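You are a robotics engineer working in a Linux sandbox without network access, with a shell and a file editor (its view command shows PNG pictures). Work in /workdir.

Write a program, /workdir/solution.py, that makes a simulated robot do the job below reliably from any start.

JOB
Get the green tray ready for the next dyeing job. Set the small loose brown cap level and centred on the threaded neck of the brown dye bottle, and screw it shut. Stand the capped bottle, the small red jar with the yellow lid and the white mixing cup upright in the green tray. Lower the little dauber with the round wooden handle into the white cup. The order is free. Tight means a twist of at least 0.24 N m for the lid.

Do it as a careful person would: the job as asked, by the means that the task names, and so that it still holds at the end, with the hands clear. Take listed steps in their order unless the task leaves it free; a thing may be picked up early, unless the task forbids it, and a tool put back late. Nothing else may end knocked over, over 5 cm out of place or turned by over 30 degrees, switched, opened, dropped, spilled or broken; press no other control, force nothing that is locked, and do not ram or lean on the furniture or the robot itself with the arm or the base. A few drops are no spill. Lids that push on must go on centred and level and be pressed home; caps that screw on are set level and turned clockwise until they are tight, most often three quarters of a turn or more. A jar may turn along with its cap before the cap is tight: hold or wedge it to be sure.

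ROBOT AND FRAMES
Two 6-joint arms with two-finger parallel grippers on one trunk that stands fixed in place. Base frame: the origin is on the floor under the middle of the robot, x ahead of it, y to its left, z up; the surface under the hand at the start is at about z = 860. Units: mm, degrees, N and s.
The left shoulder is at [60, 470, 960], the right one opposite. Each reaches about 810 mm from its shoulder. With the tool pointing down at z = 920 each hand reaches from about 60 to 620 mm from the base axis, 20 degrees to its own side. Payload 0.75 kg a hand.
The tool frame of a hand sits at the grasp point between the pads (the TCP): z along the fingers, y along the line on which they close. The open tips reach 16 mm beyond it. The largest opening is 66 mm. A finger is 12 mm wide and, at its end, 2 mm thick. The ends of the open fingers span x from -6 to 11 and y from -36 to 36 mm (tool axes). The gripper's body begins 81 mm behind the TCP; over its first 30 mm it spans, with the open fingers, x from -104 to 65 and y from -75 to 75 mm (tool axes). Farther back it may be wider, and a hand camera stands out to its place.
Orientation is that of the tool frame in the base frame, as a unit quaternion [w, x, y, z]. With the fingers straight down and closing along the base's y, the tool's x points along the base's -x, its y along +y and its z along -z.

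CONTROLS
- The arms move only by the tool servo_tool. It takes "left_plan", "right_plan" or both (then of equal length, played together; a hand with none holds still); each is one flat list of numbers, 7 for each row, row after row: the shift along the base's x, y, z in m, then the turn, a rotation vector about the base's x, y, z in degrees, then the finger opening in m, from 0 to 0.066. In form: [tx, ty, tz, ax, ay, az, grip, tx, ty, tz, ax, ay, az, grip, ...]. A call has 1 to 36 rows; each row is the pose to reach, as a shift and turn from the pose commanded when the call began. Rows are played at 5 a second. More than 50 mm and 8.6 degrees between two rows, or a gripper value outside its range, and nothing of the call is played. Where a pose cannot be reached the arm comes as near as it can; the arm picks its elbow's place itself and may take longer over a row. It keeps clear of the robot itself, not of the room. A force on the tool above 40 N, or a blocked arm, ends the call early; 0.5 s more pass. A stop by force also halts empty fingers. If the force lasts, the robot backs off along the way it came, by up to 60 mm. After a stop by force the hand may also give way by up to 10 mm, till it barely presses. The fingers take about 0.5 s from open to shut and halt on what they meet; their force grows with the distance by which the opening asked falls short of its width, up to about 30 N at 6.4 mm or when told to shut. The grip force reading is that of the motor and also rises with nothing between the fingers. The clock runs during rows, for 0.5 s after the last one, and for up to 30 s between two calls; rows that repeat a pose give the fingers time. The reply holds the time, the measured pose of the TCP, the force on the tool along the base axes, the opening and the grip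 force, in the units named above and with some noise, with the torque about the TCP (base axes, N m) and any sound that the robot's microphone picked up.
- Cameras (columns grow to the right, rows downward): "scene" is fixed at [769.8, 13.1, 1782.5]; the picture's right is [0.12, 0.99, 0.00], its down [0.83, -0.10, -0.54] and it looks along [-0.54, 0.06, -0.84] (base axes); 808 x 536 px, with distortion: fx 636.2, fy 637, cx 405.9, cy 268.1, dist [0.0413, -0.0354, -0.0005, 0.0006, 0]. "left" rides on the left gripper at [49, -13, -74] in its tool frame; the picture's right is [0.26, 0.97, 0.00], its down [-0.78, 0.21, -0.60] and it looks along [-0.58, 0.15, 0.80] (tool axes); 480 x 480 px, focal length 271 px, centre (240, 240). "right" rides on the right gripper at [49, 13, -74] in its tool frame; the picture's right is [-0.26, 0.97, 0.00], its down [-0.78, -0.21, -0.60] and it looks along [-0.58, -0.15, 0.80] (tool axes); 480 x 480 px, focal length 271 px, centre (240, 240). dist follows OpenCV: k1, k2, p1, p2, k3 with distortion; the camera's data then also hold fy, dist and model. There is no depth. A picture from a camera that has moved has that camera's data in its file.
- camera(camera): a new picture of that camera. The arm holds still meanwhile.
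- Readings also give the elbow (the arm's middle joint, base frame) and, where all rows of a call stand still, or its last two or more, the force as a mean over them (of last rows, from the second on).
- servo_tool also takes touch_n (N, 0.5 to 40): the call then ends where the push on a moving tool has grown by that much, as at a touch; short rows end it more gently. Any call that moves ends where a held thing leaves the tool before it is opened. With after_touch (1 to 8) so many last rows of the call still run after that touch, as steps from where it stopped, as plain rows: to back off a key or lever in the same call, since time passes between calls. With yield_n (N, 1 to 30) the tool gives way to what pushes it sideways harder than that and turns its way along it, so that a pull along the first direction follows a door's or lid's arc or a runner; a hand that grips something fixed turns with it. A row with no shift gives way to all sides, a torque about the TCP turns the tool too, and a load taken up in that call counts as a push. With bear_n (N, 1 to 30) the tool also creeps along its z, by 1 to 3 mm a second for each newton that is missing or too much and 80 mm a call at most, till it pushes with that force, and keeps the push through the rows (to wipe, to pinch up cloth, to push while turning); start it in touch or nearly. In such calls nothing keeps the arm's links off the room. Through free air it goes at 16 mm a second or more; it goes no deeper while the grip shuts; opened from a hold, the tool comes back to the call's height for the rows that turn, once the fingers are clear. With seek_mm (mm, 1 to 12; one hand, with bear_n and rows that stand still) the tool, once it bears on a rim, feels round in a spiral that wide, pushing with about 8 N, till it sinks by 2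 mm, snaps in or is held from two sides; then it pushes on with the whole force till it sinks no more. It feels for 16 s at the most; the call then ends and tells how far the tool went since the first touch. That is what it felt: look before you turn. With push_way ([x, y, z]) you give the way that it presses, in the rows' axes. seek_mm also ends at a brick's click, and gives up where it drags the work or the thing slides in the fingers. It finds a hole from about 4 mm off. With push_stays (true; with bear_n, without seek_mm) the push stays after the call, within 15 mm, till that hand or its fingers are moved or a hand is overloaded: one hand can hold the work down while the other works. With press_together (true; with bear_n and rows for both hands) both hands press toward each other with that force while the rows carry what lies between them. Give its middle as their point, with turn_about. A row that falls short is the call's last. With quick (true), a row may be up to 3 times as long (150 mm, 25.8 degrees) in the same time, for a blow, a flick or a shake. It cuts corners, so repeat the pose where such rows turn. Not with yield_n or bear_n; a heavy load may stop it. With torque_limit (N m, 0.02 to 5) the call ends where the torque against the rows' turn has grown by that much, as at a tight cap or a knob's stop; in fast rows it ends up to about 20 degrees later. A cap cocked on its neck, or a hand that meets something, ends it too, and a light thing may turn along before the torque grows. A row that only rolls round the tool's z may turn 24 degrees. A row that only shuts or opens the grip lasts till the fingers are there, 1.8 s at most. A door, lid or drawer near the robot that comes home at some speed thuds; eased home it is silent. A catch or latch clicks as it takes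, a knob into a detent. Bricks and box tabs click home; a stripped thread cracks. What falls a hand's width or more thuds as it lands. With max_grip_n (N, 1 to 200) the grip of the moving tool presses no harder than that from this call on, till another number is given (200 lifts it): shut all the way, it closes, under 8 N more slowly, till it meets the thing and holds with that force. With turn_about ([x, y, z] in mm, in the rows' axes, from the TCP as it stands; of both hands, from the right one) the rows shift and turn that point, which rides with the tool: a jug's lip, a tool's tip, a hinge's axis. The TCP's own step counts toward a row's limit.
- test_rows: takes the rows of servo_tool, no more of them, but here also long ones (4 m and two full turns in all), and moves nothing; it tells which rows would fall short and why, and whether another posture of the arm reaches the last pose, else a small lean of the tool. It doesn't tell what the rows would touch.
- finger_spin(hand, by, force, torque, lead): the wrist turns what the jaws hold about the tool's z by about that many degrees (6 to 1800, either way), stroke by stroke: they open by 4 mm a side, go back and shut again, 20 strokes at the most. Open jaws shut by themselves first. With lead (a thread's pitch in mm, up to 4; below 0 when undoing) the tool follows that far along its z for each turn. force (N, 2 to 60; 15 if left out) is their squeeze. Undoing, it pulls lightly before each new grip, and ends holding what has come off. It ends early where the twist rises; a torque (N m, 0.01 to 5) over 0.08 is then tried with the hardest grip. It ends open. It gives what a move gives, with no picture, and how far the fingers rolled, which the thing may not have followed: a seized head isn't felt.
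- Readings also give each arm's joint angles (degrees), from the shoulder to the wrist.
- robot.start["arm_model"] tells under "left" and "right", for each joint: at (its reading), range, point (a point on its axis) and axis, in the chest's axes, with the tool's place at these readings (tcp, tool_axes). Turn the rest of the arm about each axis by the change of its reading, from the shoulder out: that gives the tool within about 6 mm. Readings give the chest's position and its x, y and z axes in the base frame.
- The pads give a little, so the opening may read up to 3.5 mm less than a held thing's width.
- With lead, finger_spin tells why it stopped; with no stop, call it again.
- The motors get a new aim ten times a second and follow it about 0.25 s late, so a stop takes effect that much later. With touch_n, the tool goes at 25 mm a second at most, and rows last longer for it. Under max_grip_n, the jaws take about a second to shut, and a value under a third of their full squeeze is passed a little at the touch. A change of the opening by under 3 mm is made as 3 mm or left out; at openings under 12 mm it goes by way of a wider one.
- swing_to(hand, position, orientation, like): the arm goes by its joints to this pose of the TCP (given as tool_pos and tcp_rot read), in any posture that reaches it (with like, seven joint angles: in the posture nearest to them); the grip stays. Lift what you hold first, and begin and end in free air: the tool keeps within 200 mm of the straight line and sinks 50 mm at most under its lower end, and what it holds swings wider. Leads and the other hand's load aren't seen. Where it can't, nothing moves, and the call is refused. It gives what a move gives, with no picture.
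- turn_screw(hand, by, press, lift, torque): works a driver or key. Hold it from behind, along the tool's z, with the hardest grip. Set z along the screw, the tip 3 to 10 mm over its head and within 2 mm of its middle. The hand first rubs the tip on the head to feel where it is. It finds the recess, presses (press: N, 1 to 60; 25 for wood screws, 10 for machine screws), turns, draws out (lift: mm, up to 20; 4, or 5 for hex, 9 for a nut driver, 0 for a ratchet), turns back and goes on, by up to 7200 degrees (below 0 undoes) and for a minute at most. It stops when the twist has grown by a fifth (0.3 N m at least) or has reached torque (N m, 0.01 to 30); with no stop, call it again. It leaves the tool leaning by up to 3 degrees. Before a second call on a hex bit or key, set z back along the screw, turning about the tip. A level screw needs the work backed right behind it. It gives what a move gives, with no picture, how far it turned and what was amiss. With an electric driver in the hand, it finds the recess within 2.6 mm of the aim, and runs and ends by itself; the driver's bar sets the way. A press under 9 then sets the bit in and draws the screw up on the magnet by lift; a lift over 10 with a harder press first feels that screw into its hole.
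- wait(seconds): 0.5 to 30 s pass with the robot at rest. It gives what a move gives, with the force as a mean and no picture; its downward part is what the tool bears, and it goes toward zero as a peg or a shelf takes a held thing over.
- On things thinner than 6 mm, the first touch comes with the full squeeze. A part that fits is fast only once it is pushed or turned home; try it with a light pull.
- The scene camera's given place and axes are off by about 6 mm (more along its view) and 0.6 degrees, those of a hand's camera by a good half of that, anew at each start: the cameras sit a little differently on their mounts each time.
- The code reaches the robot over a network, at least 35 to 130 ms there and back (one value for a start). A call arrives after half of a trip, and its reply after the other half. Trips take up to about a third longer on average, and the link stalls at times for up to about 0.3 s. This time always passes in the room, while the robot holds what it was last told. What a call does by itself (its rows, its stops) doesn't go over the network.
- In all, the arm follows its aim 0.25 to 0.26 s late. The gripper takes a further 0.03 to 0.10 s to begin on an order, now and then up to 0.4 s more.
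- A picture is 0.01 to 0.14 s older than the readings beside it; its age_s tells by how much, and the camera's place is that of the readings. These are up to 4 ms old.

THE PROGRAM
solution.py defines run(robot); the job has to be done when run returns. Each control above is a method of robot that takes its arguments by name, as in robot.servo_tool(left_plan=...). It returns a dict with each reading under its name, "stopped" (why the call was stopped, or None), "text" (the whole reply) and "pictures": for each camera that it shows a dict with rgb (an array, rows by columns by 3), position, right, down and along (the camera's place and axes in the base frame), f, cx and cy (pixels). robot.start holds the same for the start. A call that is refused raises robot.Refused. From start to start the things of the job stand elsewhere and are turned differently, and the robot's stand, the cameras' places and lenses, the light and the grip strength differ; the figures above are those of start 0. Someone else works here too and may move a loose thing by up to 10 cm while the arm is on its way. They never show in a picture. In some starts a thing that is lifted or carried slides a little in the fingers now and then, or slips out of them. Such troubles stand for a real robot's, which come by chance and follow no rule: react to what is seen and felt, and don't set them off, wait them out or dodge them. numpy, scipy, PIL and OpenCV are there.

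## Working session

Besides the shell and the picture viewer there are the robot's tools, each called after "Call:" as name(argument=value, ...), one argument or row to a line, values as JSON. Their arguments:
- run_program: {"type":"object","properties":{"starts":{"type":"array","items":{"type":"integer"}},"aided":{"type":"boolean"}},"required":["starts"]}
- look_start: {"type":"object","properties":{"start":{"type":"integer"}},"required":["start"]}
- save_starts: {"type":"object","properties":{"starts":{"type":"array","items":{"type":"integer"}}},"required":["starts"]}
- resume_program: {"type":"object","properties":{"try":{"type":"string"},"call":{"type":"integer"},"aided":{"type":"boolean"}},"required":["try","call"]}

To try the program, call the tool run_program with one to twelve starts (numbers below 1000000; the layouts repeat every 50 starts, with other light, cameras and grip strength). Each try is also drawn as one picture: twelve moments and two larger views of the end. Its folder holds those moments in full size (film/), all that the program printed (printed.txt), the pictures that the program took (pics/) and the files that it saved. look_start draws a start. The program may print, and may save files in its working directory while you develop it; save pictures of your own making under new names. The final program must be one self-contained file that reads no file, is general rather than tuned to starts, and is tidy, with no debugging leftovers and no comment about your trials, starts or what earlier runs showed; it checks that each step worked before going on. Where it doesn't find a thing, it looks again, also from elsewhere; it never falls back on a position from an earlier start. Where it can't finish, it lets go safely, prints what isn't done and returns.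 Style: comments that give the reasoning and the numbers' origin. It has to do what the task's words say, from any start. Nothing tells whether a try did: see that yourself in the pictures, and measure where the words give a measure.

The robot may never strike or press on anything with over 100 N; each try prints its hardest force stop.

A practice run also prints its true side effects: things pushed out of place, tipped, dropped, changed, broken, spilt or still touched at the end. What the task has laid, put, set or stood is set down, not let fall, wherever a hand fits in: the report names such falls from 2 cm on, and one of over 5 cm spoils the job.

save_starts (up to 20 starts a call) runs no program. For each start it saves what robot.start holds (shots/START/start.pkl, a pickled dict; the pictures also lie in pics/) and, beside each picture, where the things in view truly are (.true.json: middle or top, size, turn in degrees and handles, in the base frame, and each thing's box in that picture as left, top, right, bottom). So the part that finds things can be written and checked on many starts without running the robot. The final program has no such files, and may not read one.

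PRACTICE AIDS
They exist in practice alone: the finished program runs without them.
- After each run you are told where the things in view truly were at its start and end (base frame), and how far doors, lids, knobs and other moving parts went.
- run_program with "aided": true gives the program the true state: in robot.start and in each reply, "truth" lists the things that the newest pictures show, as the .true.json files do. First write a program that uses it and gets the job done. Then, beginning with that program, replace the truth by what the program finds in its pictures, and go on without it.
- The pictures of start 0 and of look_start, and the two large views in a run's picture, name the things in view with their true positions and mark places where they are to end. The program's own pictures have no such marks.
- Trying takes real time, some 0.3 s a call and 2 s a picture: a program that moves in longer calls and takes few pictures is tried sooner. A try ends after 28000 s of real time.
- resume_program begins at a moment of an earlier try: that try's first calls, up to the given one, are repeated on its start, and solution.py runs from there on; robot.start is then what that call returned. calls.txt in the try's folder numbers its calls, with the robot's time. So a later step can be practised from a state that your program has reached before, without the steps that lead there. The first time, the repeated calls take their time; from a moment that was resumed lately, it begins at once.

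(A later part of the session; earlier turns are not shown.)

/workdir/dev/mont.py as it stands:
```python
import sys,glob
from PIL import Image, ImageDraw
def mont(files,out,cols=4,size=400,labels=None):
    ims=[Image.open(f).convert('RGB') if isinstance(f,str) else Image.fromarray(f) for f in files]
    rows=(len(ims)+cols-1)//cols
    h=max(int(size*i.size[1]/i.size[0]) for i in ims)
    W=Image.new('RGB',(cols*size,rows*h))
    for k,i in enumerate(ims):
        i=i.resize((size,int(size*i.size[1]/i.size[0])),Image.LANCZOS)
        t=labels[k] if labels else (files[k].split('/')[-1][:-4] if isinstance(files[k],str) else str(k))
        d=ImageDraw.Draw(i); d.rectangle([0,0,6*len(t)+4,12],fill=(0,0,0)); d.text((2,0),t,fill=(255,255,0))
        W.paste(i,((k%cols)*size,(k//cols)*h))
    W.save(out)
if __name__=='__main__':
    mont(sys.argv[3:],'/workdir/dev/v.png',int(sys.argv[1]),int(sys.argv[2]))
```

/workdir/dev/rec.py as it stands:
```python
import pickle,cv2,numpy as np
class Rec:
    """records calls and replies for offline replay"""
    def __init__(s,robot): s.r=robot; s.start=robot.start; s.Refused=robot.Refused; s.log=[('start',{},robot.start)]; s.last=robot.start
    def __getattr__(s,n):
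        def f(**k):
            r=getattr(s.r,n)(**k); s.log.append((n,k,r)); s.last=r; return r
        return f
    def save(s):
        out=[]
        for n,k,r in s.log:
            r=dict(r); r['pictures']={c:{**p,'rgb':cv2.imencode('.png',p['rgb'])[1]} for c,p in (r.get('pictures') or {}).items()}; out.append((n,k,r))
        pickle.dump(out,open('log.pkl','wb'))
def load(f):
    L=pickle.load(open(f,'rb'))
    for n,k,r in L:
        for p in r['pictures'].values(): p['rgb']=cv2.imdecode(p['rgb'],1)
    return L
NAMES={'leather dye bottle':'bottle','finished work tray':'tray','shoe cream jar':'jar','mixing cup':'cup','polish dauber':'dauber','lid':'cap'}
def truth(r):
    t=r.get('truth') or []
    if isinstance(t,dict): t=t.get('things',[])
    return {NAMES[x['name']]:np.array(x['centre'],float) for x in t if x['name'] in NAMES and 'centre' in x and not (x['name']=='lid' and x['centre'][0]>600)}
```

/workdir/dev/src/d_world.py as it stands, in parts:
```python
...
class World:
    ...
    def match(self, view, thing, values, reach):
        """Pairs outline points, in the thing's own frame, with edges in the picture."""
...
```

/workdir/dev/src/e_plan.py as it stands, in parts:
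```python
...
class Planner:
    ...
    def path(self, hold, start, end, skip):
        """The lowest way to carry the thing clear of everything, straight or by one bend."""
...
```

```bash
cd /workdir/dev; cat devrun.py tracer.py show.sh dump.py; ./show.sh 016 'STEP|TROUBLE|neck|lower|roll' 7 | cut -c1-220
```

```text
import json,traceback
import f_job as M
from tracer import instrument
from rec import *
class Hybrid(Rec):
    """replays an earlier log up to a call, then goes live"""
    def __init__(s,robot,f,call):
        Rec.__init__(s,robot); s.old=load(f'/workdir/runs/{f}/log.pkl')[:call+1]; s.start=s.old[0][2]; s.log=s.old[:1]
    def __getattr__(s,n):
        live=Rec.__getattr__(s,n)
        def f(**k):
            i=len(s.log)
            if i>=len(s.old): return live(**k)
            assert s.old[i][0]==n,(i,n); s.log.append(s.old[i]); return s.old[i][2]
        return f
def run(robot):
    if 'arm_model' in robot.start and robot.start['time_s']<0.01: robot=Rec(robot)
    else: robot=Hybrid(robot,*open('/workdir/dev/resume.txt').read().split()[:1],int(open('/workdir/dev/resume.txt').read().split()[1]))
    log=instrument(M,robot)
    try:
        if hasattr(M,'run'): M.run(robot)
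        else: job=M.Job(robot); job.survey(0); job.work()
    except M.Trouble as t: print(t)
    except Exception: print(traceback.format_exc()[-600:])
    finally: robot.save(); pickle.dump(M.LOADS,open('loads.pkl','wb')); open('sights.txt','w').write(repr(M.SIGHTS))
"""development wrapper: logs to log.txt"""
import sys,os,time,traceback
import numpy as np
from rec import *
np.set_printoptions(precision=1,suppress=True,linewidth=200)
def instrument(M,robot):
    f=open('log.txt','w')
    def log(*a): print('[%d]'%(len(robot.log)-1),*a,file=f,flush=True)
    M.log=log
    def wrap(cls,name,after):
        old=getattr(cls,name)
        def new(self,*a,**k):
            try: r=old(self,*a,**k)
            except M.Trouble as t: log('TROUBLE in',name,t); raise
            after(self,r,*a,**k); return r
        setattr(cls,name,new)
    def true(n):
        for _,_,r in robot.log[::-1]:
            t=truth(r)
            if n in t: return t[n]
    M.true=true
    wrap(M.World,'find',lambda W,r,v,th:log('find',th.name,th.stands,W.place(th),true(th.name),np.round(sorted(W.scores)[::-1][:2],2).tolist()))
    wrap(M.Arm,'settle',lambda a,r,aim,**k:log('  settle',a.side,aim,'miss',a.aim-aim,'F',a.force))
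    wrap(M.Arm,'grip',lambda a,r,*x,**k:log('  grip',a.side,x,a.width,a.aim))
    wrap(M.Job,'look',lambda J,r,arm,th=None,**k:log('  look',th and (th.name,J.world.place(th),true(th.name))))
    wrap(M.World,'find_load',lambda W,r,v,h:log('  load',h.thing.name,round(h.score,2),W.state[h.thing.slot][:5]))
    wrap(M.Arm,'roll',lambda a,r,d,**k:log('  roll',round(d),a.aim,'M',a.moment.round(2).tolist(),'F',a.force,a.stopped and a.stopped[:110]))
    wrap(M.Arm,'lower',lambda a,r,aim,**k:log('  lower',a.aim-aim,'F',a.force))
    wrap(M.Job,'find_neck',lambda J,r,*a:log('  neck',np.round(r,2).tolist(),'cap',np.round(J.world.state[J.world.cap.slot],2).tolist(),true('bottle')))
    wrap(M.Job,'next_step',lambda J,s:log('STEP',(s.turner.arm.side,s.roll) if isinstance(s,M.Capping) else s and (s.hold.thing.name,s.hold.arm.side,s.hold.tilt,s.rolls,s.place,round(s.cost),s.path[0][2])))
    LOADS=M.LOADS=[]; oldfl=M.World.find_load
    def fl(W,v,h):
        LOADS.append(dict(call=len(robot.log)-1,thing=h.thing.name,side=h.arm.side,tilt=h.tilt,hand=int(np.sign(h.mount[1,3])) or 1,state=W.state.copy(),cov=W.covariance.copy())); return oldfl(W,v,h)
    M.World.find_load=fl
    old=M.World.sight
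    def sight(W,v,th,values=None,half=7.0):
        s=old(W,v,th,values,half)
        if values is None and s.share>0: M.SIGHTS.append((len(robot.log)-1,v.name,th.name,round(float(s.score),2),round(float(s.share),2)))
        return s
    M.SIGHTS=[]; M.World.sight=sight
    return log
#!/bin/bash
# show.sh RUN pattern starts...
r=$1; p=$2; shift; shift
for s in "$@"; do echo "== $s"; grep -E "$p" /workdir/runs/${r}_start$s/log.txt | sed 's/array//g; s/np.float64//g; s/  */ /g' | cut -c1-${W:-190}; done
import sys; from rec import *
np.set_printoptions(precision=1,suppress=True,linewidth=200)
L=load(f'/workdir/runs/{sys.argv[1]}/log.pkl'); a,b=int(sys.argv[2]),int(sys.argv[3]); name=sys.argv[4] if len(sys.argv)>4 else None
for i in range(a,min(b+1,len(L))):
    n,k,r=L[i]; t=[(x['centre'],x.get('tilt'),x.get('yaw')) for x in r.get('truth') or [] if NAMES.get(x['name'])==name and 'centre' in x and x['centre'][0]<620]
    h='left' if 'left_plan' in k or k.get('hand')=='left' else 'right'
    if n=='camera': print(i,'cam',k['camera'],t)
    else: print(i,h[0],'t%.1f'%r['time_s'],r[h+'_tool_pos'],'w',r[h+'_width'],'F',r[h+'_ft_force'],'M',r[h+'_moment'],t,(r['stopped'] or '')[:90],[l for l in r['text'].split('\n') if 'sound' in l or 'heard' in l] or '')
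== 7
[25] STEP ('jar', 'left', 30, (0, 0), ([454.2, 30.5, 863. ]), 8, (937.9983866068095))
[54] lower [-0.1 -0.8 12. 0.3 -0.6] F [-6.8 5.7 0.2]
[57] STEP ('cup', 'right', 12, (0, 0), ([ 454.1, -125.2, 863. ]), 4, (973.0001032714587))
[81] lower [ 1.1 0.1 11.2 0.5 -0.1] F [-2.9 -1.5 4.3]
[84] STEP ('dauber', 'right', 12, (0, 0), ([ 453.6, -122.6, 870. ]), 6, (1023.0001914955882))
[110] lower [ 1.4 0.9 10.5 0.8 0. ] F [4.4 3.1 5.7]
[113] STEP ('left', -60)
[142] neck [310.5, 145.75, 986.83] cap [0.34, 0.18, -1.21, -0.06, 4.37, -0.0] [310. 148. 924.]
[153] lower [-0.4 -0.4 3.7 0.4 -0.1] F [-2.5 2.2 6.1]
[154] roll 180 [310.5 145.7 995.1 -0.2 149. ] M [0.12, 0.13, 0.06] F [-2.6 2.3 3.4] None
[156] roll -180 [310.3 146.6 991.8 -1.1 -29.3] M [-0.11, -0.13, -0.04] F [-6.5 7.3 -2.7] None
[158] roll 180 [311.9 146.7 991.7 -1.4 59. ] M [-0.2, -0.13, -0.23] F [-0.2 1.4 -0.9] stopped in row 16 (left hand): the torque grew by the amount asked; the commanded pose is now the measur
[165] STEP ('bottle', 'left', 36, (0, 0), ([454.9, -47.5, 863. ]), 13, (1022.9990402875312))
[191] lower [-0.7 -2.4 14.6 0.6 0. ] F [-2. 1.3 0.8]
```

```bash
cd /workdir/dev; W=260 ./show.sh 016 'STEP|TROUBLE|neck|lower|roll' 0 5 9; cat rec.py; python3 dump.py 016_start7 150 165 cap
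```

```text
== 0
[25] STEP ('jar', 'left', 36, (0, 0), ([270., 20., 860.]), 4, (905.0001279266211))
[49] lower [ 0.2 -1.2 10.9 0.6 0. ] F [1.5 1. 3.4]
[52] STEP ('jar', 'right', 24, (0, 0), ([ 406.6, -157.3, 863. ]), 6, (937.9993611125108))
[59] TROUBLE in look the jar is not seen where it should be
[84] STEP ('jar', 'left', 36, (0, 0), ([270., 20., 860.]), 4, (905.0))
[105] lower [ 0.3 -1.3 11.1 0.6 0.1] F [-4.1 8.1 2.3]
[108] STEP ('jar', 'right', 24, (0, 0), ([ 406.4, -157.4, 863. ]), 6, (937.9993828507281))
[135] lower [ 1.7 1.6 12.7 0.7 0.1] F [5.7 4.6 8.8]
[138] STEP ('cup', 'right', 0, (0, 0), ([ 406.3, -235.6, 863. ]), 2, (967.0009747218527))
[160] lower [ 1.2 -0.1 11.2 0.5 -0. ] F [-2.5 -3.4 8.3]
[163] STEP ('dauber', 'right', 0, (0, 0), ([ 404.4, -232.7, 870. ]), 5, (1023.001062907847))
[190] lower [ 1.5 0.7 9.3 0.7 -0.1] F [0.9 2. 8.7]
[193] STEP ('bottle', 'right', 24, (0, 0), ([ 270., -180., 860.]), 4, (972.0003097823932))
[222] lower [ 1.6 1. 10. 0.8 -0.4] F [-3.3 -4.4 7.3]
[225] STEP ('right', -15)
[253] neck [271.11, -180.52, 986.69] cap [0.59, -0.29, -1.95, 0.27, 1.37, 0.0] [ 269. -180. 925.]
[263] lower [ 0.5 -0.1 14.1 0.5 -0.1] F [-2.7 -5.7 0.2]
[272] neck [271.6, -180.41, 987.06] cap [-0.01, -0.39, -4.35, 0.21, 4.29, 0.0] [ 269. -180. 924.]
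[278] lower [ 0.2 0.2 13.8 0.5 -0.2] F [4.9 2.6 5.4]
[287] neck [271.19, -180.2, 987.07] cap [0.18, -0.41, -4.63, 0.2, 1.69, 0.0] [ 269. -180. 924.]
[296] lower [-0. 0.8 3.7 0.5 -0. ] F [-3. -1.5 6.4]
[297] roll 180 [ 271.9 -179.8 998.5 0.5 35.3] M [-0.22, 0.3, 0.04] F [ 2. 3.8 11.8] None
[299] roll -179 [ 273.2 -181.8 996.8 0.1 -143.3] M [0.23, -0.11, 0.0] F [-3.6 -3.4 0.6] None
[301] roll 180 [ 271.7 -180.6 996.2 0.3 -59.1] M [-0.18, 0.14, -0.24] F [1.5 4. 0.5] stopped in row 16 (right hand): the torque grew by the amount asked; the commanded pose is now the measured on
[308] STEP ('bottle', 'right', 12, (0, 0), ([407.2, -80.1, 863. ]), 4, (974.9975796215391))
[335] lower [ 0.9 1.4 11.4 0.7 0. ] F [-5. -4.2 1. ]
== 5
[25] STEP ('jar', 'left', 36, (0, 0), ([506.5, 39.7, 863. ]), 9, (937.997703040148))
[27] TROUBLE in look the jar is not seen where it should be
[52] STEP ('jar', 'left', 36, (0, 0), ([506.4, 40.1, 863. ]), 9, (937.9976059620303))
[81] lower [ 1.4 -0.3 14. 0.8 -0.1] F [-9.3 9. -0.4]
[84] STEP ('cup', 'right', 24, (0, 0), ([ 506.5, -115.6, 863. ]), 4, (967.0014868153391))
[115] lower [ 1.2 -1.1 12.4 0.3 0.4] F [4.6 2. 4.6]
[118] STEP ('dauber', 'right', 24, (0, 0), ([ 508.2, -116.4, 870. ]), 7, (1023.0015462456669))
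[144] lower [1. 1.4 8.6 0.8 0.1] F [-1.9 1.1 2.2]
[147] STEP ('left', 30)
[177] neck [365.42, 174.06, 986.97] cap [2.61, 0.22, -4.33, -0.11, -1.5, -0.0] [363. 178. 924.]
[187] lower [ 0.6 0.2 5.1 0.3 -0.1] F [-2.6 3.2 4.3]
[188] roll 180 [ 364.8 174.6 1001.5 -0.6 161. ] M [-0.44, -0.32, 0.04] F [-9.8 12.8 -2.2] None
[190] roll -180 [361.7 174.9 996.8 -2.2 -17.6] M [-0.16, -0.23, -0.05] F [-12.2 11.3 -5.9] None
[192] roll 180 [363.8 175.3 995.1 -3.9 161.1] M [-0.05, -0.41, 0.04] F [-8.6 9.2 0.1] None
[194] roll -179 [361.8 175.4 994.7 -6. -16.8] M [-0.18, -0.32, -0.05] F [-13.1 12.3 -6.1] None
[196] roll 180 [367. 178.3 993.7 -6.6 67.2] M [-0.09, -0.35, -0.31] F [-2.5 4.1 0.6] stopped in row 16 (left hand): the torque grew by the amount asked; the commanded pose is now the measured one
[203] STEP ('bottle', 'left', 48, (0, 0), ([507.4, -37.5, 863. ]), 14, (974.9994616705858))
== 9
[25] STEP ('jar', 'left', 18, (0, 0), ([275., 40., 860.]), 2, (905.0000894536922))
[45] lower [ 0.3 -1. 11. 0.8 -0.1] F [-2.2 1.8 -0.9]
[48] STEP ('jar', 'right', 36, (0, 0), ([ 409. , -226.7, 863. ]), 13, (994.9990260511343))
[81] lower [ 1.9 0.6 12. 0.9 0. ] F [-4.1 -2. 1.8]
[84] STEP ('cup', 'right', 0, (0, 0), ([ 408.7, -304.7, 863. ]), 2, (967.000276278726))
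[112] lower [ 1.7 -0.4 1.3 0.4 0.1] F [ 4.2 0.4 12.1]
[115] STEP ('dauber', 'right', 0, (0, 0), ([ 408.6, -300. , 870. ]), 5, (1023.0003715153272))
[141] lower [0.8 0.4 9.4 0.5 0.1] F [-4.3 -2.9 6.3]
[144] STEP ('bottle', 'right', 12, (0, 0), ([ 275., -240., 860.]), 3, (972.0007297662115))
[172] lower [ 0.8 0.7 10.3 0.7 -0. ] F [-3.9 -3.4 3.2]
[175] STEP ('right', 45)
[191] TROUBLE in look the bottle is not seen where it should be
import pickle,cv2,numpy as np
class Rec:
    """records calls and replies for offline replay"""
    def __init__(s,robot): s.r=robot; s.start=robot.start; s.Refused=robot.Refused; s.log=[('start',{},robot.start)]; s.last=robot.start
    def __getattr__(s,n):
        def f(**k):
            r=getattr(s.r,n)(**k); s.log.append((n,k,r)); s.last=r; return r
        return f
    def save(s):
        out=[]
        for n,k,r in s.log:
            r=dict(r); r['pictures']={c:{**p,'rgb':cv2.imencode('.png',p['rgb'])[1]} for c,p in (r.get('pictures') or {}).items()}; out.append((n,k,r))
        pickle.dump(out,open('log.pkl','wb'))
def load(f):
    L=pickle.load(open(f,'rb'))
    for n,k,r in L:
        for p in r['pictures'].values(): p['rgb']=cv2.imdecode(p['rgb'],1)
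    return L
NAMES={'leather dye bottle':'bottle','finished work tray':'tray','shoe cream jar':'jar','mixing cup':'cup','polish dauber':'dauber','lid':'cap'}
def truth(r):
    t=r.get('truth') or []
    if isinstance(t,dict): t=t.get('things',[])
    return {NAMES[x['name']]:np.array(x['centre'],float) for x in t if x['name'] in NAMES and 'centre' in x and not (x['name']=='lid' and x['centre'][0]>600)}
150 l t283.2 [308.8, 148.9, 1000.1] w 28.3 F [-1.3, 0.9, -2.1] M [-0.19, -0.14, -0.01] [([309.0, 148.0, 989.0], 0, 67.0)]  
151 l t285.0 [308.7, 149.1, 997.5] w 28.3 F [-1.5, 0.6, -1.6] M [-0.06, -0.11, 0.03] [([309.0, 148.0, 987.0], 0, 67.0)]  
152 l t286.8 [308.9, 149.0, 997.4] w 28.3 F [-3.0, 2.2, 1.6] M [-0.15, 0.07, 0.02] [([309.0, 148.0, 987.0], 0, 67.0)]  
153 l t288.5 [309.1, 148.9, 997.3] w 28.3 F [-2.5, 2.2, 6.1] M [0.03, 0.04, 0.05] [([309.0, 148.0, 987.0], 0, 67.0)]  
154 l t295.4 [309.8, 149.3, 995.7] w 28.3 F [-2.6, 2.3, 3.4] M [0.12, 0.13, 0.06] [([310.0, 149.0, 985.0], 1, -112.0)]  
155 l t297.4 [309.8, 149.3, 995.6] w 40.3 F [-0.5, 0.5, -2.2] M [-0.11, -0.05, 0.04] [([310.0, 149.0, 985.0], 1, -113.0)]  
156 l t299.8 [309.6, 150.2, 992.4] w 40.3 F [-6.5, 7.3, -2.7] M [-0.11, -0.13, -0.04] [([310.0, 149.0, 985.0], 1, -113.0)]  
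157 l t300.9 [309.4, 149.8, 992.5] w 28.6 F [-8.6, 9.6, 0.8] M [-0.28, -0.36, 0.02] [([310.0, 149.0, 985.0], 1, -113.0)]  
158 l t305.5 [311.2, 150.3, 992.3] w 28.3 F [-0.2, 1.4, -0.9] M [-0.2, -0.13, -0.23] [([311.0, 149.0, 984.0], 3, 159.0)] stopped in row 16 (left hand): the torque grew by the amount asked; the commanded pose is  
159 l t306.7 [311.3, 150.3, 992.3] w 46.4 F [-1.2, 1.0, -1.2] M [-0.04, -0.13, -0.01] [([311.0, 149.0, 984.0], 3, 159.0)]  
160 l t309.5 [314.6, 149.1, 1086.1] w 46.4 F [-8.5, 11.1, -10.6] M [-0.31, -0.26, 0.05] [([311.0, 149.0, 984.0], 3, 159.0)]  
161 cam left [([311.0, 149.0, 984.0], 3, 159.0)]
162 l t316.2 [299.2, 470.7, 1125.9] w 46.4 F [1.3, -0.8, -0.7] M [-0.1, -0.3, 0.03] [([311.0, 149.0, 984.0], 3, 159.0)]  
163 r t317.4 [321.5, 141.4, 934.8] w 65.9 F [-0.6, 1.4, 0.8] M [-0.33, 0.22, -0.02] [([305.0, 146.0, 984.0], 0, 159.0)]  
164 r t319.8 [294.9, 78.4, 970.8] w 65.9 F [0.2, 1.9, -3.8] M [0.17, -0.09, -0.01] [([305.0, 146.0, 984.0], 0, 159.0)]  
165 cam right [([305.0, 146.0, 984.0], 0, 159.0)]
```

```bash
cd /workdir/dev; tail -8 ../runs/016_start5/log.txt | cut -c1-200; python3 dump.py 016_start5 186 197 cap | cut -c1-170; python3 - <<'E'
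from rec import *
L=load('/workdir/runs/016_start5/log.pkl'); print(len(L))
for n,k,r in L[-4:]:
    print(n,r.get('left_tool_pos'),r.get('left_tcp_rot'),r.get('left_joint angles'),r.get('stopped'))
E
cat ../runs/016_start5/printed.txt | tail -12; tail -16 ../runs/016_start9/log.txt | cut -c1-200
```

```text
[217]   load bottle 0.37 [ 0.5  0.2 -0.5  0.3  0.3]
[219]   load bottle 0.34 [ 0.5  0.3 -0.5  0.4  0.3]
[221]   load bottle 0.33 [-0.5  0.3 -0.5  0.4 -0.2]
[223]   load bottle 0.35 [-0.5  0.3 -0.6  0.4 -0.2]
[225]   load bottle 0.35 [-0.5  0.3 -0.6  0.4 -0.2]
[227]   load bottle 0.34 [-0.5  0.3 -0.5  0.4 -0.2]
[229]   load bottle 0.35 [-0.5  0.3 -0.5  0.4 -0.2]
[238]   settle left [507.6 -38.1 974.9  48.    0. ] miss [-137.7   87.8    1.     0.3   -1. ] F [ 1.3 20.6 -1.4]
186 l t373.4 [365.2, 180.6, 1001.4] w 28.3 F [-3.0, 3.9, -2.1] M [-0.2, -0.12, 0.03] [([362.0, 178.0, 989.0], 9, 150.0)]  
187 l t375.1 [365.5, 180.2, 1000.6] w 28.3 F [-2.6, 3.2, 4.3] M [0.02, -0.02, -0.01] [([362.0, 178.0, 988.0], 8, 150.0)]  
188 l t381.9 [366.7, 179.6, 1000.8] w 28.3 F [-9.8, 12.8, -2.2] M [-0.44, -0.32, 0.04] [([361.0, 179.0, 988.0], 7, -30.0)]  
189 l t383.0 [365.5, 178.5, 999.1] w 40.3 F [-2.6, 4.1, 2.1] M [-0.05, 0.04, 0.07] [([361.0, 179.0, 987.0], 0, -31.0)]  
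190 l t385.4 [363.6, 180.0, 996.1] w 40.3 F [-12.2, 11.3, -5.9] M [-0.16, -0.23, -0.05] [([361.0, 179.0, 987.0], 0, -31.0)]  
191 l t386.5 [364.4, 180.6, 996.1] w 28.1 F [-4.4, 4.9, -0.9] M [0.11, -0.04, -0.06] [([361.0, 179.0, 987.0], 0, -31.0)]  
192 l t393.3 [365.8, 180.3, 994.6] w 28.1 F [-8.6, 9.2, 0.1] M [-0.05, -0.41, 0.04] [([359.0, 180.0, 985.0], 1, 150.0)]  
193 l t394.4 [364.4, 179.4, 994.4] w 40.3 F [-11.1, 11.5, -5.9] M [-0.23, -0.27, -0.02] [([361.0, 182.0, 985.0], 3, 150.0)]  
194 l t396.8 [363.8, 180.5, 994.3] w 40.3 F [-13.1, 12.3, -6.1] M [-0.18, -0.32, -0.05] [([361.0, 182.0, 985.0], 3, 150.0)]  
195 l t398.0 [364.3, 180.6, 994.3] w 28.1 F [-11.4, 13.4, 0.5] M [-0.33, -0.08, -0.04] [([360.0, 179.0, 985.0], 0, 150.0)]  
196 l t402.0 [368.9, 183.4, 993.4] w 28.6 F [-2.5, 4.1, 0.6] M [-0.09, -0.35, -0.31] [([363.0, 182.0, 985.0], 4, 68.0)] stopped in row 16 (left hand): the torque grew by 
197 l t403.2 [369.1, 183.5, 993.4] w 46.5 F [-3.6, 3.5, -1.3] M [-0.08, -0.22, 0.01] [([363.0, 182.0, 985.0], 4, 68.0)]  
241
servo_tool [362.4, 47.1, 971.6] [0.364, 0.435, 0.806, -0.171] [54.8, 9.3, 0.0, 108.4, -4.1, 14.9, 1.7] None
servo_tool [362.4, 47.0, 971.7] [0.364, 0.435, 0.806, -0.171] [54.8, 9.3, 0.0, 108.4, -4.1, 15.0, 1.7] None
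servo_tool [362.5, 47.1, 971.5] [0.364, 0.435, 0.806, -0.171] [54.8, 9.3, 0.0, 108.4, -4.1, 15.0, 1.7] None
servo_tool [362.4, 47.0, 971.6] [0.364, 0.435, 0.806, -0.171] [54.9, 9.4, 0.0, 108.3, -4.1, 15.0, 1.7] None
r/dev/src/a_arm.py", line 166, in play
    self.note(self.robot.servo_tool(**{self.side + '_plan': [float(v) for v in rows]}, **options))
              ~~~~~~~~~~~~~~~~~~~~~^^^^^^^^^^^^^^^^^^^^^^^^^^^^^^^^^^^^^^^^^^^^^^^^^^^^^^^^^^^^^^
  File "/workdir/dev/rec.py", line 7, in f
    r=getattr(s.r,n)(**k); s.log.append((n,k,r)); s.last=r; return r
           ~~~~~~~~~~~~^^
Refused: row 1 steps farther than a row can; nothing moved

[161]   load bottle 0.35 [-0.9 -0.4 -1.7 -0.2  0.1]
[163]   load bottle 0.37 [-1.1 -0.5 -1.6 -0.3  0.2]
[165]   load bottle 0.36 [-1.1 -0.5 -1.5 -0.3  0.2]
[166]   settle right [ 275.4 -238.8  978.1   12.     0. ] miss [-0.2  2.   0.   0.6  0.4] F [3.7 4.9 0.1]
[172]   lower [ 0.8  0.7 10.3  0.7 -0. ] F [-3.9 -3.4  3.2]
[173]   grip right (66.0,) 65.8 [ 276.2 -238.2  929.4   12.5   -0. ]
[175]   look ('bottle', array([ 275.7, -237.9,  860. ]), array([ 271., -235.,  924.]))
[175] STEP ('right', 45)
[177]   look ('cap', array([ 265.8, -129. ,  860. ]), array([ 260., -126.,  868.]))
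[179]   settle right [ 265.8 -129.   926.5    0.    45. ] miss [-1.1 -0.8 -0.1 -0.   0.2] F [1.5 2.9 1.6]
[180]   look ('cap', array([ 265.8, -129. ,  860. ]), array([ 260., -126.,  868.]))
[181]   settle right [ 265.8 -129.   879.     0.    45. ] miss [-0.3 -1.2  0.5  0.   0.2] F [-1.6 -3.7 -2. ]
[182]   grip right (0,) 28.3 [ 265.5 -129.8  879.5    0.    45.1]
[188]   look ('bottle', array([ 273.9, -239.2,  860. ]), array([ 271., -235.,  924.]))
[190]   settle left [ 264.  -206.4  949.8   78.     0. ] miss [ 1.1 -0.7 -1.7  0.1  0.2] F [ 0.6  2.9 -1.9]
[191] TROUBLE in look the bottle is not seen where it should be
```

```bash
cd /workdir/dev; python3 - <<'E'
from rec import *
L=load('/workdir/runs/016_start5/log.pkl')
print(L[0][2]['arm_model']['left']['range'],L[0][2]['arm_model']['right']['range'])
for i in range(206,234):
    n,k,r=L[i]
    if n!='camera': print(i,r.get('left_tool_pos'),r.get('left_joint angles'),r['left_ft_force'],r['left_elbow'],len(k.get('left_plan',[]))//7)
print(L[228][2]['text'])
print(L[230][2]['text'])
E
```

```text
[[-175.0, 175.0], [-104.0, 70.0], [0.0, 0.0], [2.0, 178.0], [-175.0, 175.0], [-105.0, 126.0], [-175.0, 175.0]] [[-175.0, 175.0], [-104.0, 70.0], [0.0, 0.0], [2.0, 178.0], [-175.0, 175.0], [-105.0, 126.0], [-175.0, 175.0]]
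208 [333.6, 189.9, 959.9] [46.2, -11.6, 0.0, 135.9, -6.4, 8.8, 3.0] [-0.4, -1.7, 0.9] [59.2, 471.0, 1266.0] 8
210 [353.1, 170.8, 926.6] [45.7, -2.1, 0.0, 133.9, -12.6, 1.1, 9.4] [-1.8, 2.5, -0.7] [94.0, 435.0, 1261.8] 8
211 [351.6, 168.2, 927.5] [46.1, -2.1, 0.0, 133.6, -12.1, 1.4, 8.6] [-0.7, -0.1, 1.6] [94.0, 435.0, 1261.8] 4
212 [351.8, 167.9, 927.7] [46.1, -2.1, 0.0, 133.6, -10.2, 1.2, 6.7] [-4.3, 4.2, 1.9] [94.0, 435.0, 1261.8] 4
213 [352.5, 169.7, 926.6] [45.9, -2.1, 0.0, 133.6, -8.6, 1.4, 5.3] [-5.0, 4.7, -1.6] [94.0, 435.0, 1261.8] 4
214 [352.9, 170.1, 926.6] [45.8, -2.1, 0.0, 133.6, -7.4, 1.4, 4.2] [-2.0, 0.2, 3.5] [94.0, 435.0, 1261.8] 2
215 [353.7, 171.0, 965.6] [45.8, -7.1, 0.0, 129.6, -3.0, 11.4, -0.2] [0.5, -2.0, -1.5] [75.0, 454.0, 1265.0] 7
216 [358.8, 178.4, 973.4] [44.5, -8.5, 0.0, 129.9, -2.0, 11.2, -1.7] [5.0, -5.7, -3.0] [71.1, 459.9, 1265.0] 4
218 [349.9, 127.8, 967.6] [50.2, -2.2, 0.0, 123.7, -5.0, 12.1, 1.6] [-6.1, 5.5, -7.5] [90.9, 433.1, 1262.1] 6
220 [350.2, 70.2, 970.7] [54.3, 5.1, 0.0, 114.2, -3.4, 13.7, 0.2] [-0.7, 1.3, -1.4] [110.0, 400.1, 1254.1] 6
222 [362.7, 49.6, 970.3] [54.6, 9.2, 0.0, 108.8, -4.1, 14.9, 1.7] [-3.7, 25.3, -5.6] [121.9, 383.1, 1247.2] 6
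224 [362.3, 48.8, 970.4] [54.7, 9.2, 0.0, 108.7, -4.1, 14.9, 1.7] [-2.8, 25.4, -3.6] [121.9, 383.1, 1247.2] 7
226 [362.4, 48.6, 970.6] [54.7, 9.2, 0.0, 108.7, -4.1, 14.9, 1.7] [-2.1, 25.3, -3.9] [121.9, 383.1, 1247.2] 9
228 [362.4, 48.4, 970.8] [54.8, 9.3, 0.0, 108.6, -4.1, 14.9, 1.7] [-1.8, 22.4, -2.0] [121.9, 383.1, 1247.2] 12
231 [362.3, 48.1, 970.9] [54.8, 9.3, 0.0, 108.6, -4.1, 14.9, 1.7] [-0.4, 23.0, -1.8] [121.9, 382.9, 1246.2] 20
232 [362.4, 47.9, 971.0] [54.8, 9.3, 0.0, 108.5, -4.1, 14.9, 1.7] [-0.7, 22.6, -2.5] [122.0, 381.7, 1245.8] 20
233 [362.4, 47.8, 971.1] [54.8, 9.3, 0.0, 108.5, -4.1, 14.9, 1.7] [0.4, 22.3, -3.2] [122.0, 381.7, 1245.8] 20
time_s: 445.5
left_tool_pos: [362.4, 48.4, 970.8]
left_tcp_rot: [0.363, 0.434, 0.807, -0.17]
left_ft_force: [-1.8, 22.4, -2.0]
left_moment: [-1.82, 0.59, -1.2]
left_width: 48.9
left_grasp_force: 24.1
left_joint angles: [54.8, 9.3, 0.0, 108.6, -4.1, 14.9, 1.7]
left_elbow: [121.9, 383.1, 1247.2]
left hand out of reach, approached as far as the arm can: row 1 (row 1: the arm would meet the other arm; short by 19.0 mm and 1.0 degrees)
right_tool_pos: [342.2, 72.9, 1083.0]
right_tcp_rot: [0.505, -0.417, 0.69, 0.308]
right_ft_force: [-4.4, -7.0, -2.9]
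right_moment: [0.01, 0.03, 0.54]
right_width: 65.8
right_grasp_force: 0.0
right_joint angles: [62.5, 15.1, 0.0, 92.6, 13.5, -0.3, -13.3]
right_elbow: [123.0, -349.9, 1233.9]
left joints allow a turn about the tool's z of: [170.0, 0.0]
chest position: [0.0, 0.0, 960.0]
chest axes: [[1.0, 0.0, 0.0], [0.0, 1.0, 0.0], [0.0, 0.0, 1.0]]
taken
```

```bash
cd /workdir/dev; ls ../runs/016_start9/pics | tail -5; ls ../runs/016_start9; python3 dump.py 016_start9 183 196 bottle | cut -c1-200
```

```text
217_left.png
218_scene.json
218_scene.png
220_left.json
220_left.png
calls.txt
film
film.png
loads.pkl
log.pkl
log.txt
pics
printed.txt
sights.txt
solution.py
183 r t301.1 [257.5, -125.4, 1038.9] w 28.3 F [-2.1, -2.3, -5.7] M [0.12, -0.1, -0.05] [([271.0, -235.0, 924.0], 0, -156.0)]  
184 r t302.4 [257.6, -126.2, 1040.1] w 28.3 F [4.7, 8.1, 1.8] M [-0.23, 0.26, 0.03] [([271.0, -235.0, 924.0], 0, -156.0)]  
185 r t306.6 [268.0, -401.4, 1049.0] w 28.3 F [1.1, 2.0, 2.4] M [-0.15, 0.25, -0.05] [([271.0, -235.0, 924.0], 0, -156.0)]  
186 l t313.8 [258.7, -164.8, 981.6] w 65.5 F [-1.3, 4.0, -0.3] M [0.19, -0.01, -0.05] [([271.0, -235.0, 924.0], 0, -156.0)]  
187 l t315.1 [263.5, -166.8, 960.2] w 65.5 F [-2.4, 12.3, -1.0] M [-0.36, -0.2, -0.06] [([271.0, -235.0, 924.0], 0, -156.0)]  
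188 cam left [([271.0, -235.0, 924.0], 0, -156.0)]
189 cam scene [([271.0, -235.0, 924.0], 0, -156.0)]
190 l t317.8 [271.0, -202.1, 938.7] w 65.5 F [0.6, 2.9, -1.9] M [-0.35, -0.18, -0.01] [([271.0, -235.0, 924.0], 0, -156.0)]  
191 cam left [([271.0, -235.0, 924.0], 0, -156.0)]
192 r t319.3 [271.7, -398.5, 1038.0] w 28.3 F [2.8, 1.5, 0.5] M [-0.11, -0.03, -0.03] [([271.0, -235.0, 924.0], 0, -156.0)]  
193 r t322.8 [273.4, -164.6, 1040.4] w 28.3 F [7.2, 8.1, 8.0] M [0.05, 0.05, 0.11] [([271.0, -236.0, 924.0], 0, -156.0)] stopped in row 15 (right hand): the force on the tool passed its limit at 45 N 
194 r t326.6 [266.3, -399.6, 1045.9] w 28.3 F [2.4, 0.4, 3.0] M [-0.02, 0.31, 0.04] [([271.0, -236.0, 924.0], 0, -156.0)]  
195 r t327.9 [271.2, -401.1, 1037.3] w 28.3 F [2.7, -1.0, -0.3] M [0.04, 0.1, 0.0] [([271.0, -236.0, 924.0], 0, -156.0)]  
196 r t331.6 [271.6, -165.1, 1037.5] w 28.3 F [8.3, 9.0, 8.1] M [-0.14, 0.3, 0.12] [([273.0, -236.0, 924.0], 1, -157.0)] stopped in row 16 (right hand): the force on the tool passed its limit at 47 N 
```

```bash
cd /workdir/dev; python3 - <<'E'
from rec import *
L=load('/workdir/runs/016_start5/log.pkl')
for i in range(199,209):
    n,k,r=L[i]
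    if n!='camera': print(i,list(k)[0],r.get('right_tool_pos'),r.get('right_joint angles'),r['right_ft_force'],len(k.get('right_plan',[]))//7,r['time_s'],[l for l in r['text'].split('\n') if 'reach' in l or 'short' in l])
import glob,collections,re
c=collections.Counter()
for f in sorted(glob.glob('/workdir/runs/01[3-6]_start*/log.pkl')):
    for n,k,r in pickle.load(open(f,'rb')):
        for l in (r.get('text') or '').split('\n'):
            if not re.match(r'(time_s|left_|right_|chest|taken|left joints allow|right joints allow)',l): c[(f[14:-8],re.sub(r'[-\d.]+','#',l)[:200])]+=1
for k,v in c.items(): print(v,k)
E
```

```text
200 left_plan [379.8, 170.1, 930.4] [63.7, 46.9, 0.0, 72.7, 2.8, -17.0, -2.1] [-0.6, -0.3, -1.1] 0 412.7 []
201 right_plan [379.8, 170.1, 930.4] [63.7, 46.9, 0.0, 72.7, 2.8, -17.0, -2.1] [0.2, 0.0, 0.9] 2 413.9 []
202 right_plan [351.2, 108.7, 963.4] [63.6, 31.9, 0.0, 93.6, 2.9, -22.3, -2.5] [-1.4, -0.9, -5.4] 9 416.2 []
204 right_plan [343.9, 77.3, 1078.5] [62.7, 16.2, 0.0, 92.0, 15.5, -0.9, -14.7] [10.8, 16.1, -3.5] 33 418.7 ["right hand out of reach, approached as far as the arm can: row 6 (row 6: the arm can't take that pose from this posture; short by 34.0 mm and 5.0 degrees)"]
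205 left_plan [343.8, 76.5, 1078.4] [62.6, 16.1, 0.0, 92.2, 15.6, -0.9, -14.7] [8.0, 11.2, -3.2] 0 423.5 []
208 left_plan [343.7, 76.2, 1078.7] [62.6, 16.0, 0.0, 92.2, 15.6, -0.9, -14.7] [5.9, 10.3, -2.3] 0 426.1 []
1 ('014_start0', 'stops so far: #, the hardest at # N')
1 ('014_start0', 'stopped in row # (left hand): the force on the tool passed its limit at # N (the readings are from after the stop); the commanded pose is now the measured one')
1 ('016_start0', 'stopped in row # (right hand): the torque grew by the amount asked; the commanded pose is now the measured one')
1 ('016_start5', 'stopped in row # (left hand): the torque grew by the amount asked; the commanded pose is now the measured one')
1 ('016_start5', "right hand out of reach, approached as far as the arm can: row # (row #: the arm can't take that pose from this posture; short by # mm and # degrees)")
14 ('016_start5', 'left hand out of reach, approached as far as the arm can: row # (row #: the arm would meet the other arm; short by # mm and # degrees)')
1 ('016_start7', 'stopped in row # (left hand): the torque grew by the amount asked; the commanded pose is now the measured one')
9 ('016_start9', 'stops so far: #, the hardest at # N')
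3 ('016_start9', 'stopped in row # (right hand): the force on the tool passed its limit at # N (the readings are from after the stop) (hand on the other arm); the commanded pose is now the measured one')
```

```bash
cd /workdir; python3 dev/mont.py 2 480 runs/016_start9/pics/188_left.png runs/016_start9/pics/191_left.png; cat runs/016_start9/sights.txt | tr ')' '\n' | grep -E "\((18[89]|191),"
```

```text
, (188, 'left', 'bottle', 0.27, 0.59
, (189, 'left', 'cup', 0.11, 0.94
, (189, 'scene', 'cup', 0.52, 0.87
, (189, 'left', 'jar', 0.42, 0.55
, (189, 'scene', 'jar', 0.44, 1.0
, (189, 'left', 'bottle', 0.23, 0.59
, (189, 'scene', 'bottle', 0.46, 0.91
, (189, 'left', 'dauber', 0.0, 1.0
, (189, 'scene', 'dauber', 0.37, 1.0
, (191, 'left', 'bottle', 0.18, 0.64Traceback (most recent call last):
  File "/workdir/dev/mont.py", line 15, in <module>
    mont(sys.argv[3:],'/workdir/dev/v.png',int(sys.argv[1]),int(sys.argv[2]))
    ~~~~^^^^^^^^^^^^^^^^^^^^^^^^^^^^^^^^^^^^^^^^^^^^^^^^^^^^^^^^^^^^^^^^^^^^^
  File "/workdir/dev/mont.py", line 4, in mont
    ims=[Image.open(f).convert('RGB') if isinstance(f,str) else Image.fromarray(f) for f in files]
         ~~~~~~~~~~^^^
    fp = builtins.open(filename, "rb")
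FileNotFoundError: [Errno 2] No such file or directory: 'runs/016_start9/pics/188_left.png'
```

View /workdir/dev/v.png

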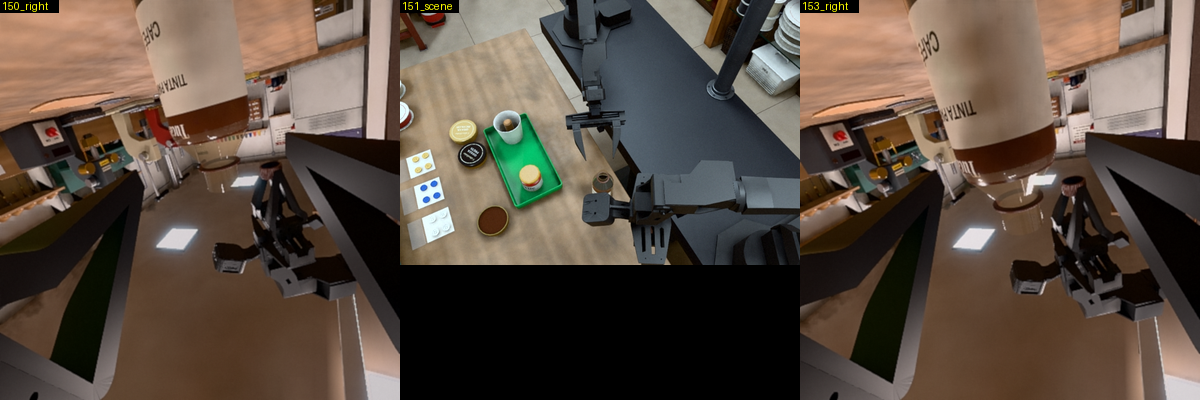

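```bash
cd /workdir; ls runs/016_start9/pics | grep png | grep -E '^(18[5-9]|19[0-3])'; python3 - <<'E'
import sys; sys.path.insert(0,'dev')
from rec import *
from mont import mont
L=load('/workdir/runs/016_start9/log.pkl')
mont([L[188][2]['pictures']['left']['rgb'],L[191][2]['pictures']['left']['rgb']],'/workdir/dev/v.png',2,420)
E
```

```text
186_right.png
188_right.png
190_right.png
192_right.png
193_scene.png
```

View /workdir/dev/v.png

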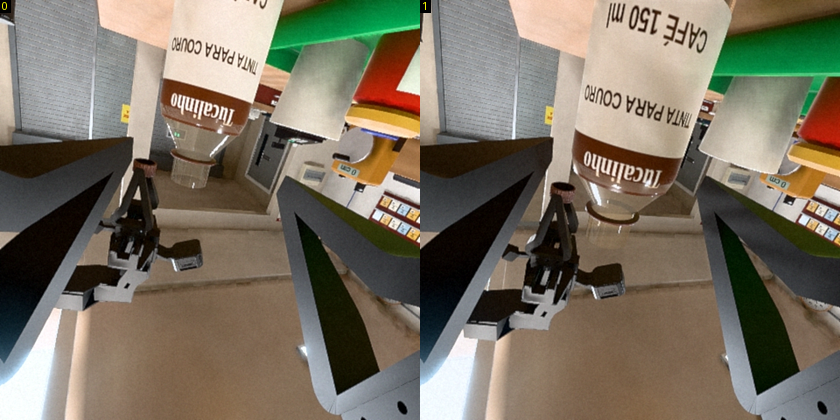

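```bash
cd /workdir/dev; cat t18.py; cat replay.py; cat ed.py
```

```text
import sys; sys.path.insert(0,'/workdir/dev/src'); sys.path.insert(0,'/workdir/dev')
import os; os.environ['OPENBLAS_NUM_THREADS']='1'
from e_plan import *
from rec import NAMES
import json,glob,pickle,time
np.set_printoptions(precision=0,suppress=True,linewidth=200)
class R: pass
def world_of(s):
    r=R(); r.start=pickle.load(open(f'/workdir/shots/{s}/start.pkl','rb')); W=World([Arm(r,h) for h in('left','right')]); T={}; tins=[]
    for f in glob.glob(f'/workdir/shots/{s}/pics/*.true.json'):
        for t in json.load(open(f))['things']:
            if 'centre' not in t: continue
            if t['name'] in NAMES and not(t['name']=='lid' and t['centre'][2]>880): T[NAMES[t['name']]]=np.array(t['centre'],float)
    return W,T
def setup(W,T):
    for th in [W.tray]+W.loose: W.put(th,np.r_[T[th.name][:2],860])
    cells=W.CORNER+W.CELL*grid(*map(np.arange,W.CELLS)); tr=T['tray']; free=cells[:,0]>0; W.front=tr[0]-220
    for d in((115,-70),(115,-155),(115,125)): free&=norm(cells-tr[:2]-d,axis=1)>42
    W.room=W.CELL*cv2.distanceTransform(np.uint8(free).reshape(W.CELLS),cv2.DIST_L2,5)
def play(W):
    P=Planner(W); out=[]
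    def do(m):
        th=m.hold.thing; out.append('%s:%s t%d l%d c%.0f%s'%(th.name,m.hold.arm.side[0],m.hold.tilt,m.path[0][2]-m.hold.aim(W.place(th),0)[2],m.cost,'' if W.over_tray(m.place) else '->%s'%m.place[:2].astype(int)))
        rid=[(o,W.place(o)-W.place(th)) for o in P.with_partner(th)]
        for o,d in rid: W.put(o,m.place+d)
    for th in (W.jar,W.cup,W.dauber,W.cap,W.bottle):
        for k in range(5):
            if W.seated(th) if W.host(th) else W.over_tray(W.place(th)): break
            m=P.capping() if th is W.cap else P.route(th,[W.seat(th)] if th is W.dauber else P.berths(th))
            if m is None: out.append(th.name+' NONE'); break
            if isinstance(m,Capping):
                out.append('CAP:%s r%d'%(m.turner.arm.side[0],norm((W.place(W.bottle)-m.turner.arm.shoulder)[:2]))); W.put(th,W.seat(th))
            else: do(m)
        else: out.append('LOOP')
    return out
if __name__=='__main__':
  for s in range(20):
    W,T=world_of(s)
    if len(T)<6: print(s,'missing',T.keys()); continue
    setup(W,T); t=time.time(); print(s,T['tray'][:2],' | '.join(play(W)),'%.0fs'%(time.time()-t))
import sys; sys.path.insert(0,'/workdir/dev/src'); sys.path.insert(0,'/workdir/dev')
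import os; os.environ['OPENBLAS_NUM_THREADS']='1'
from rec import *
from mont import mont
class End(BaseException): pass
class Replay:
    class Refused(Exception): pass
    def __init__(s,f,upto=10**9): s.L=load(f if f.endswith('pkl') else f'/workdir/runs/{f}/log.pkl'); s.start=s.L[0][2]; s.log=s.L[:1]; s.upto=upto
    def __getattr__(s,n):
        def f(**k):
            i=len(s.log)
            if i>=min(len(s.L),s.upto+1) or s.L[i][0]!=n: raise End(i,n)
            s.log.append(s.L[i]); return s.L[i][2]
        return f
if __name__=='__main__':
    import f_job as M, tracer
    os.chdir('/tmp'); r=Replay(sys.argv[1]); tracer.instrument(M,r)
    try: M.run(r)
    except (End,M.Trouble) as e: print('END',e)
    print(open('/tmp/log.txt').read())
def edit(p,*pairs):
    p='/workdir/dev/'+p; s=open(p).read()
    for a,b in pairs:
        assert s.count(a)>=1,(p,a)
        s=s.replace(a,b)
    open(p,'w').write(s)
def span(p,a,b,new):
    p='/workdir/dev/'+p; s=open(p).read(); i=s.index(a); j=s.index(b,i) if b else len(s)
    open(p,'w').write(s[:i]+new+s[j:])
```

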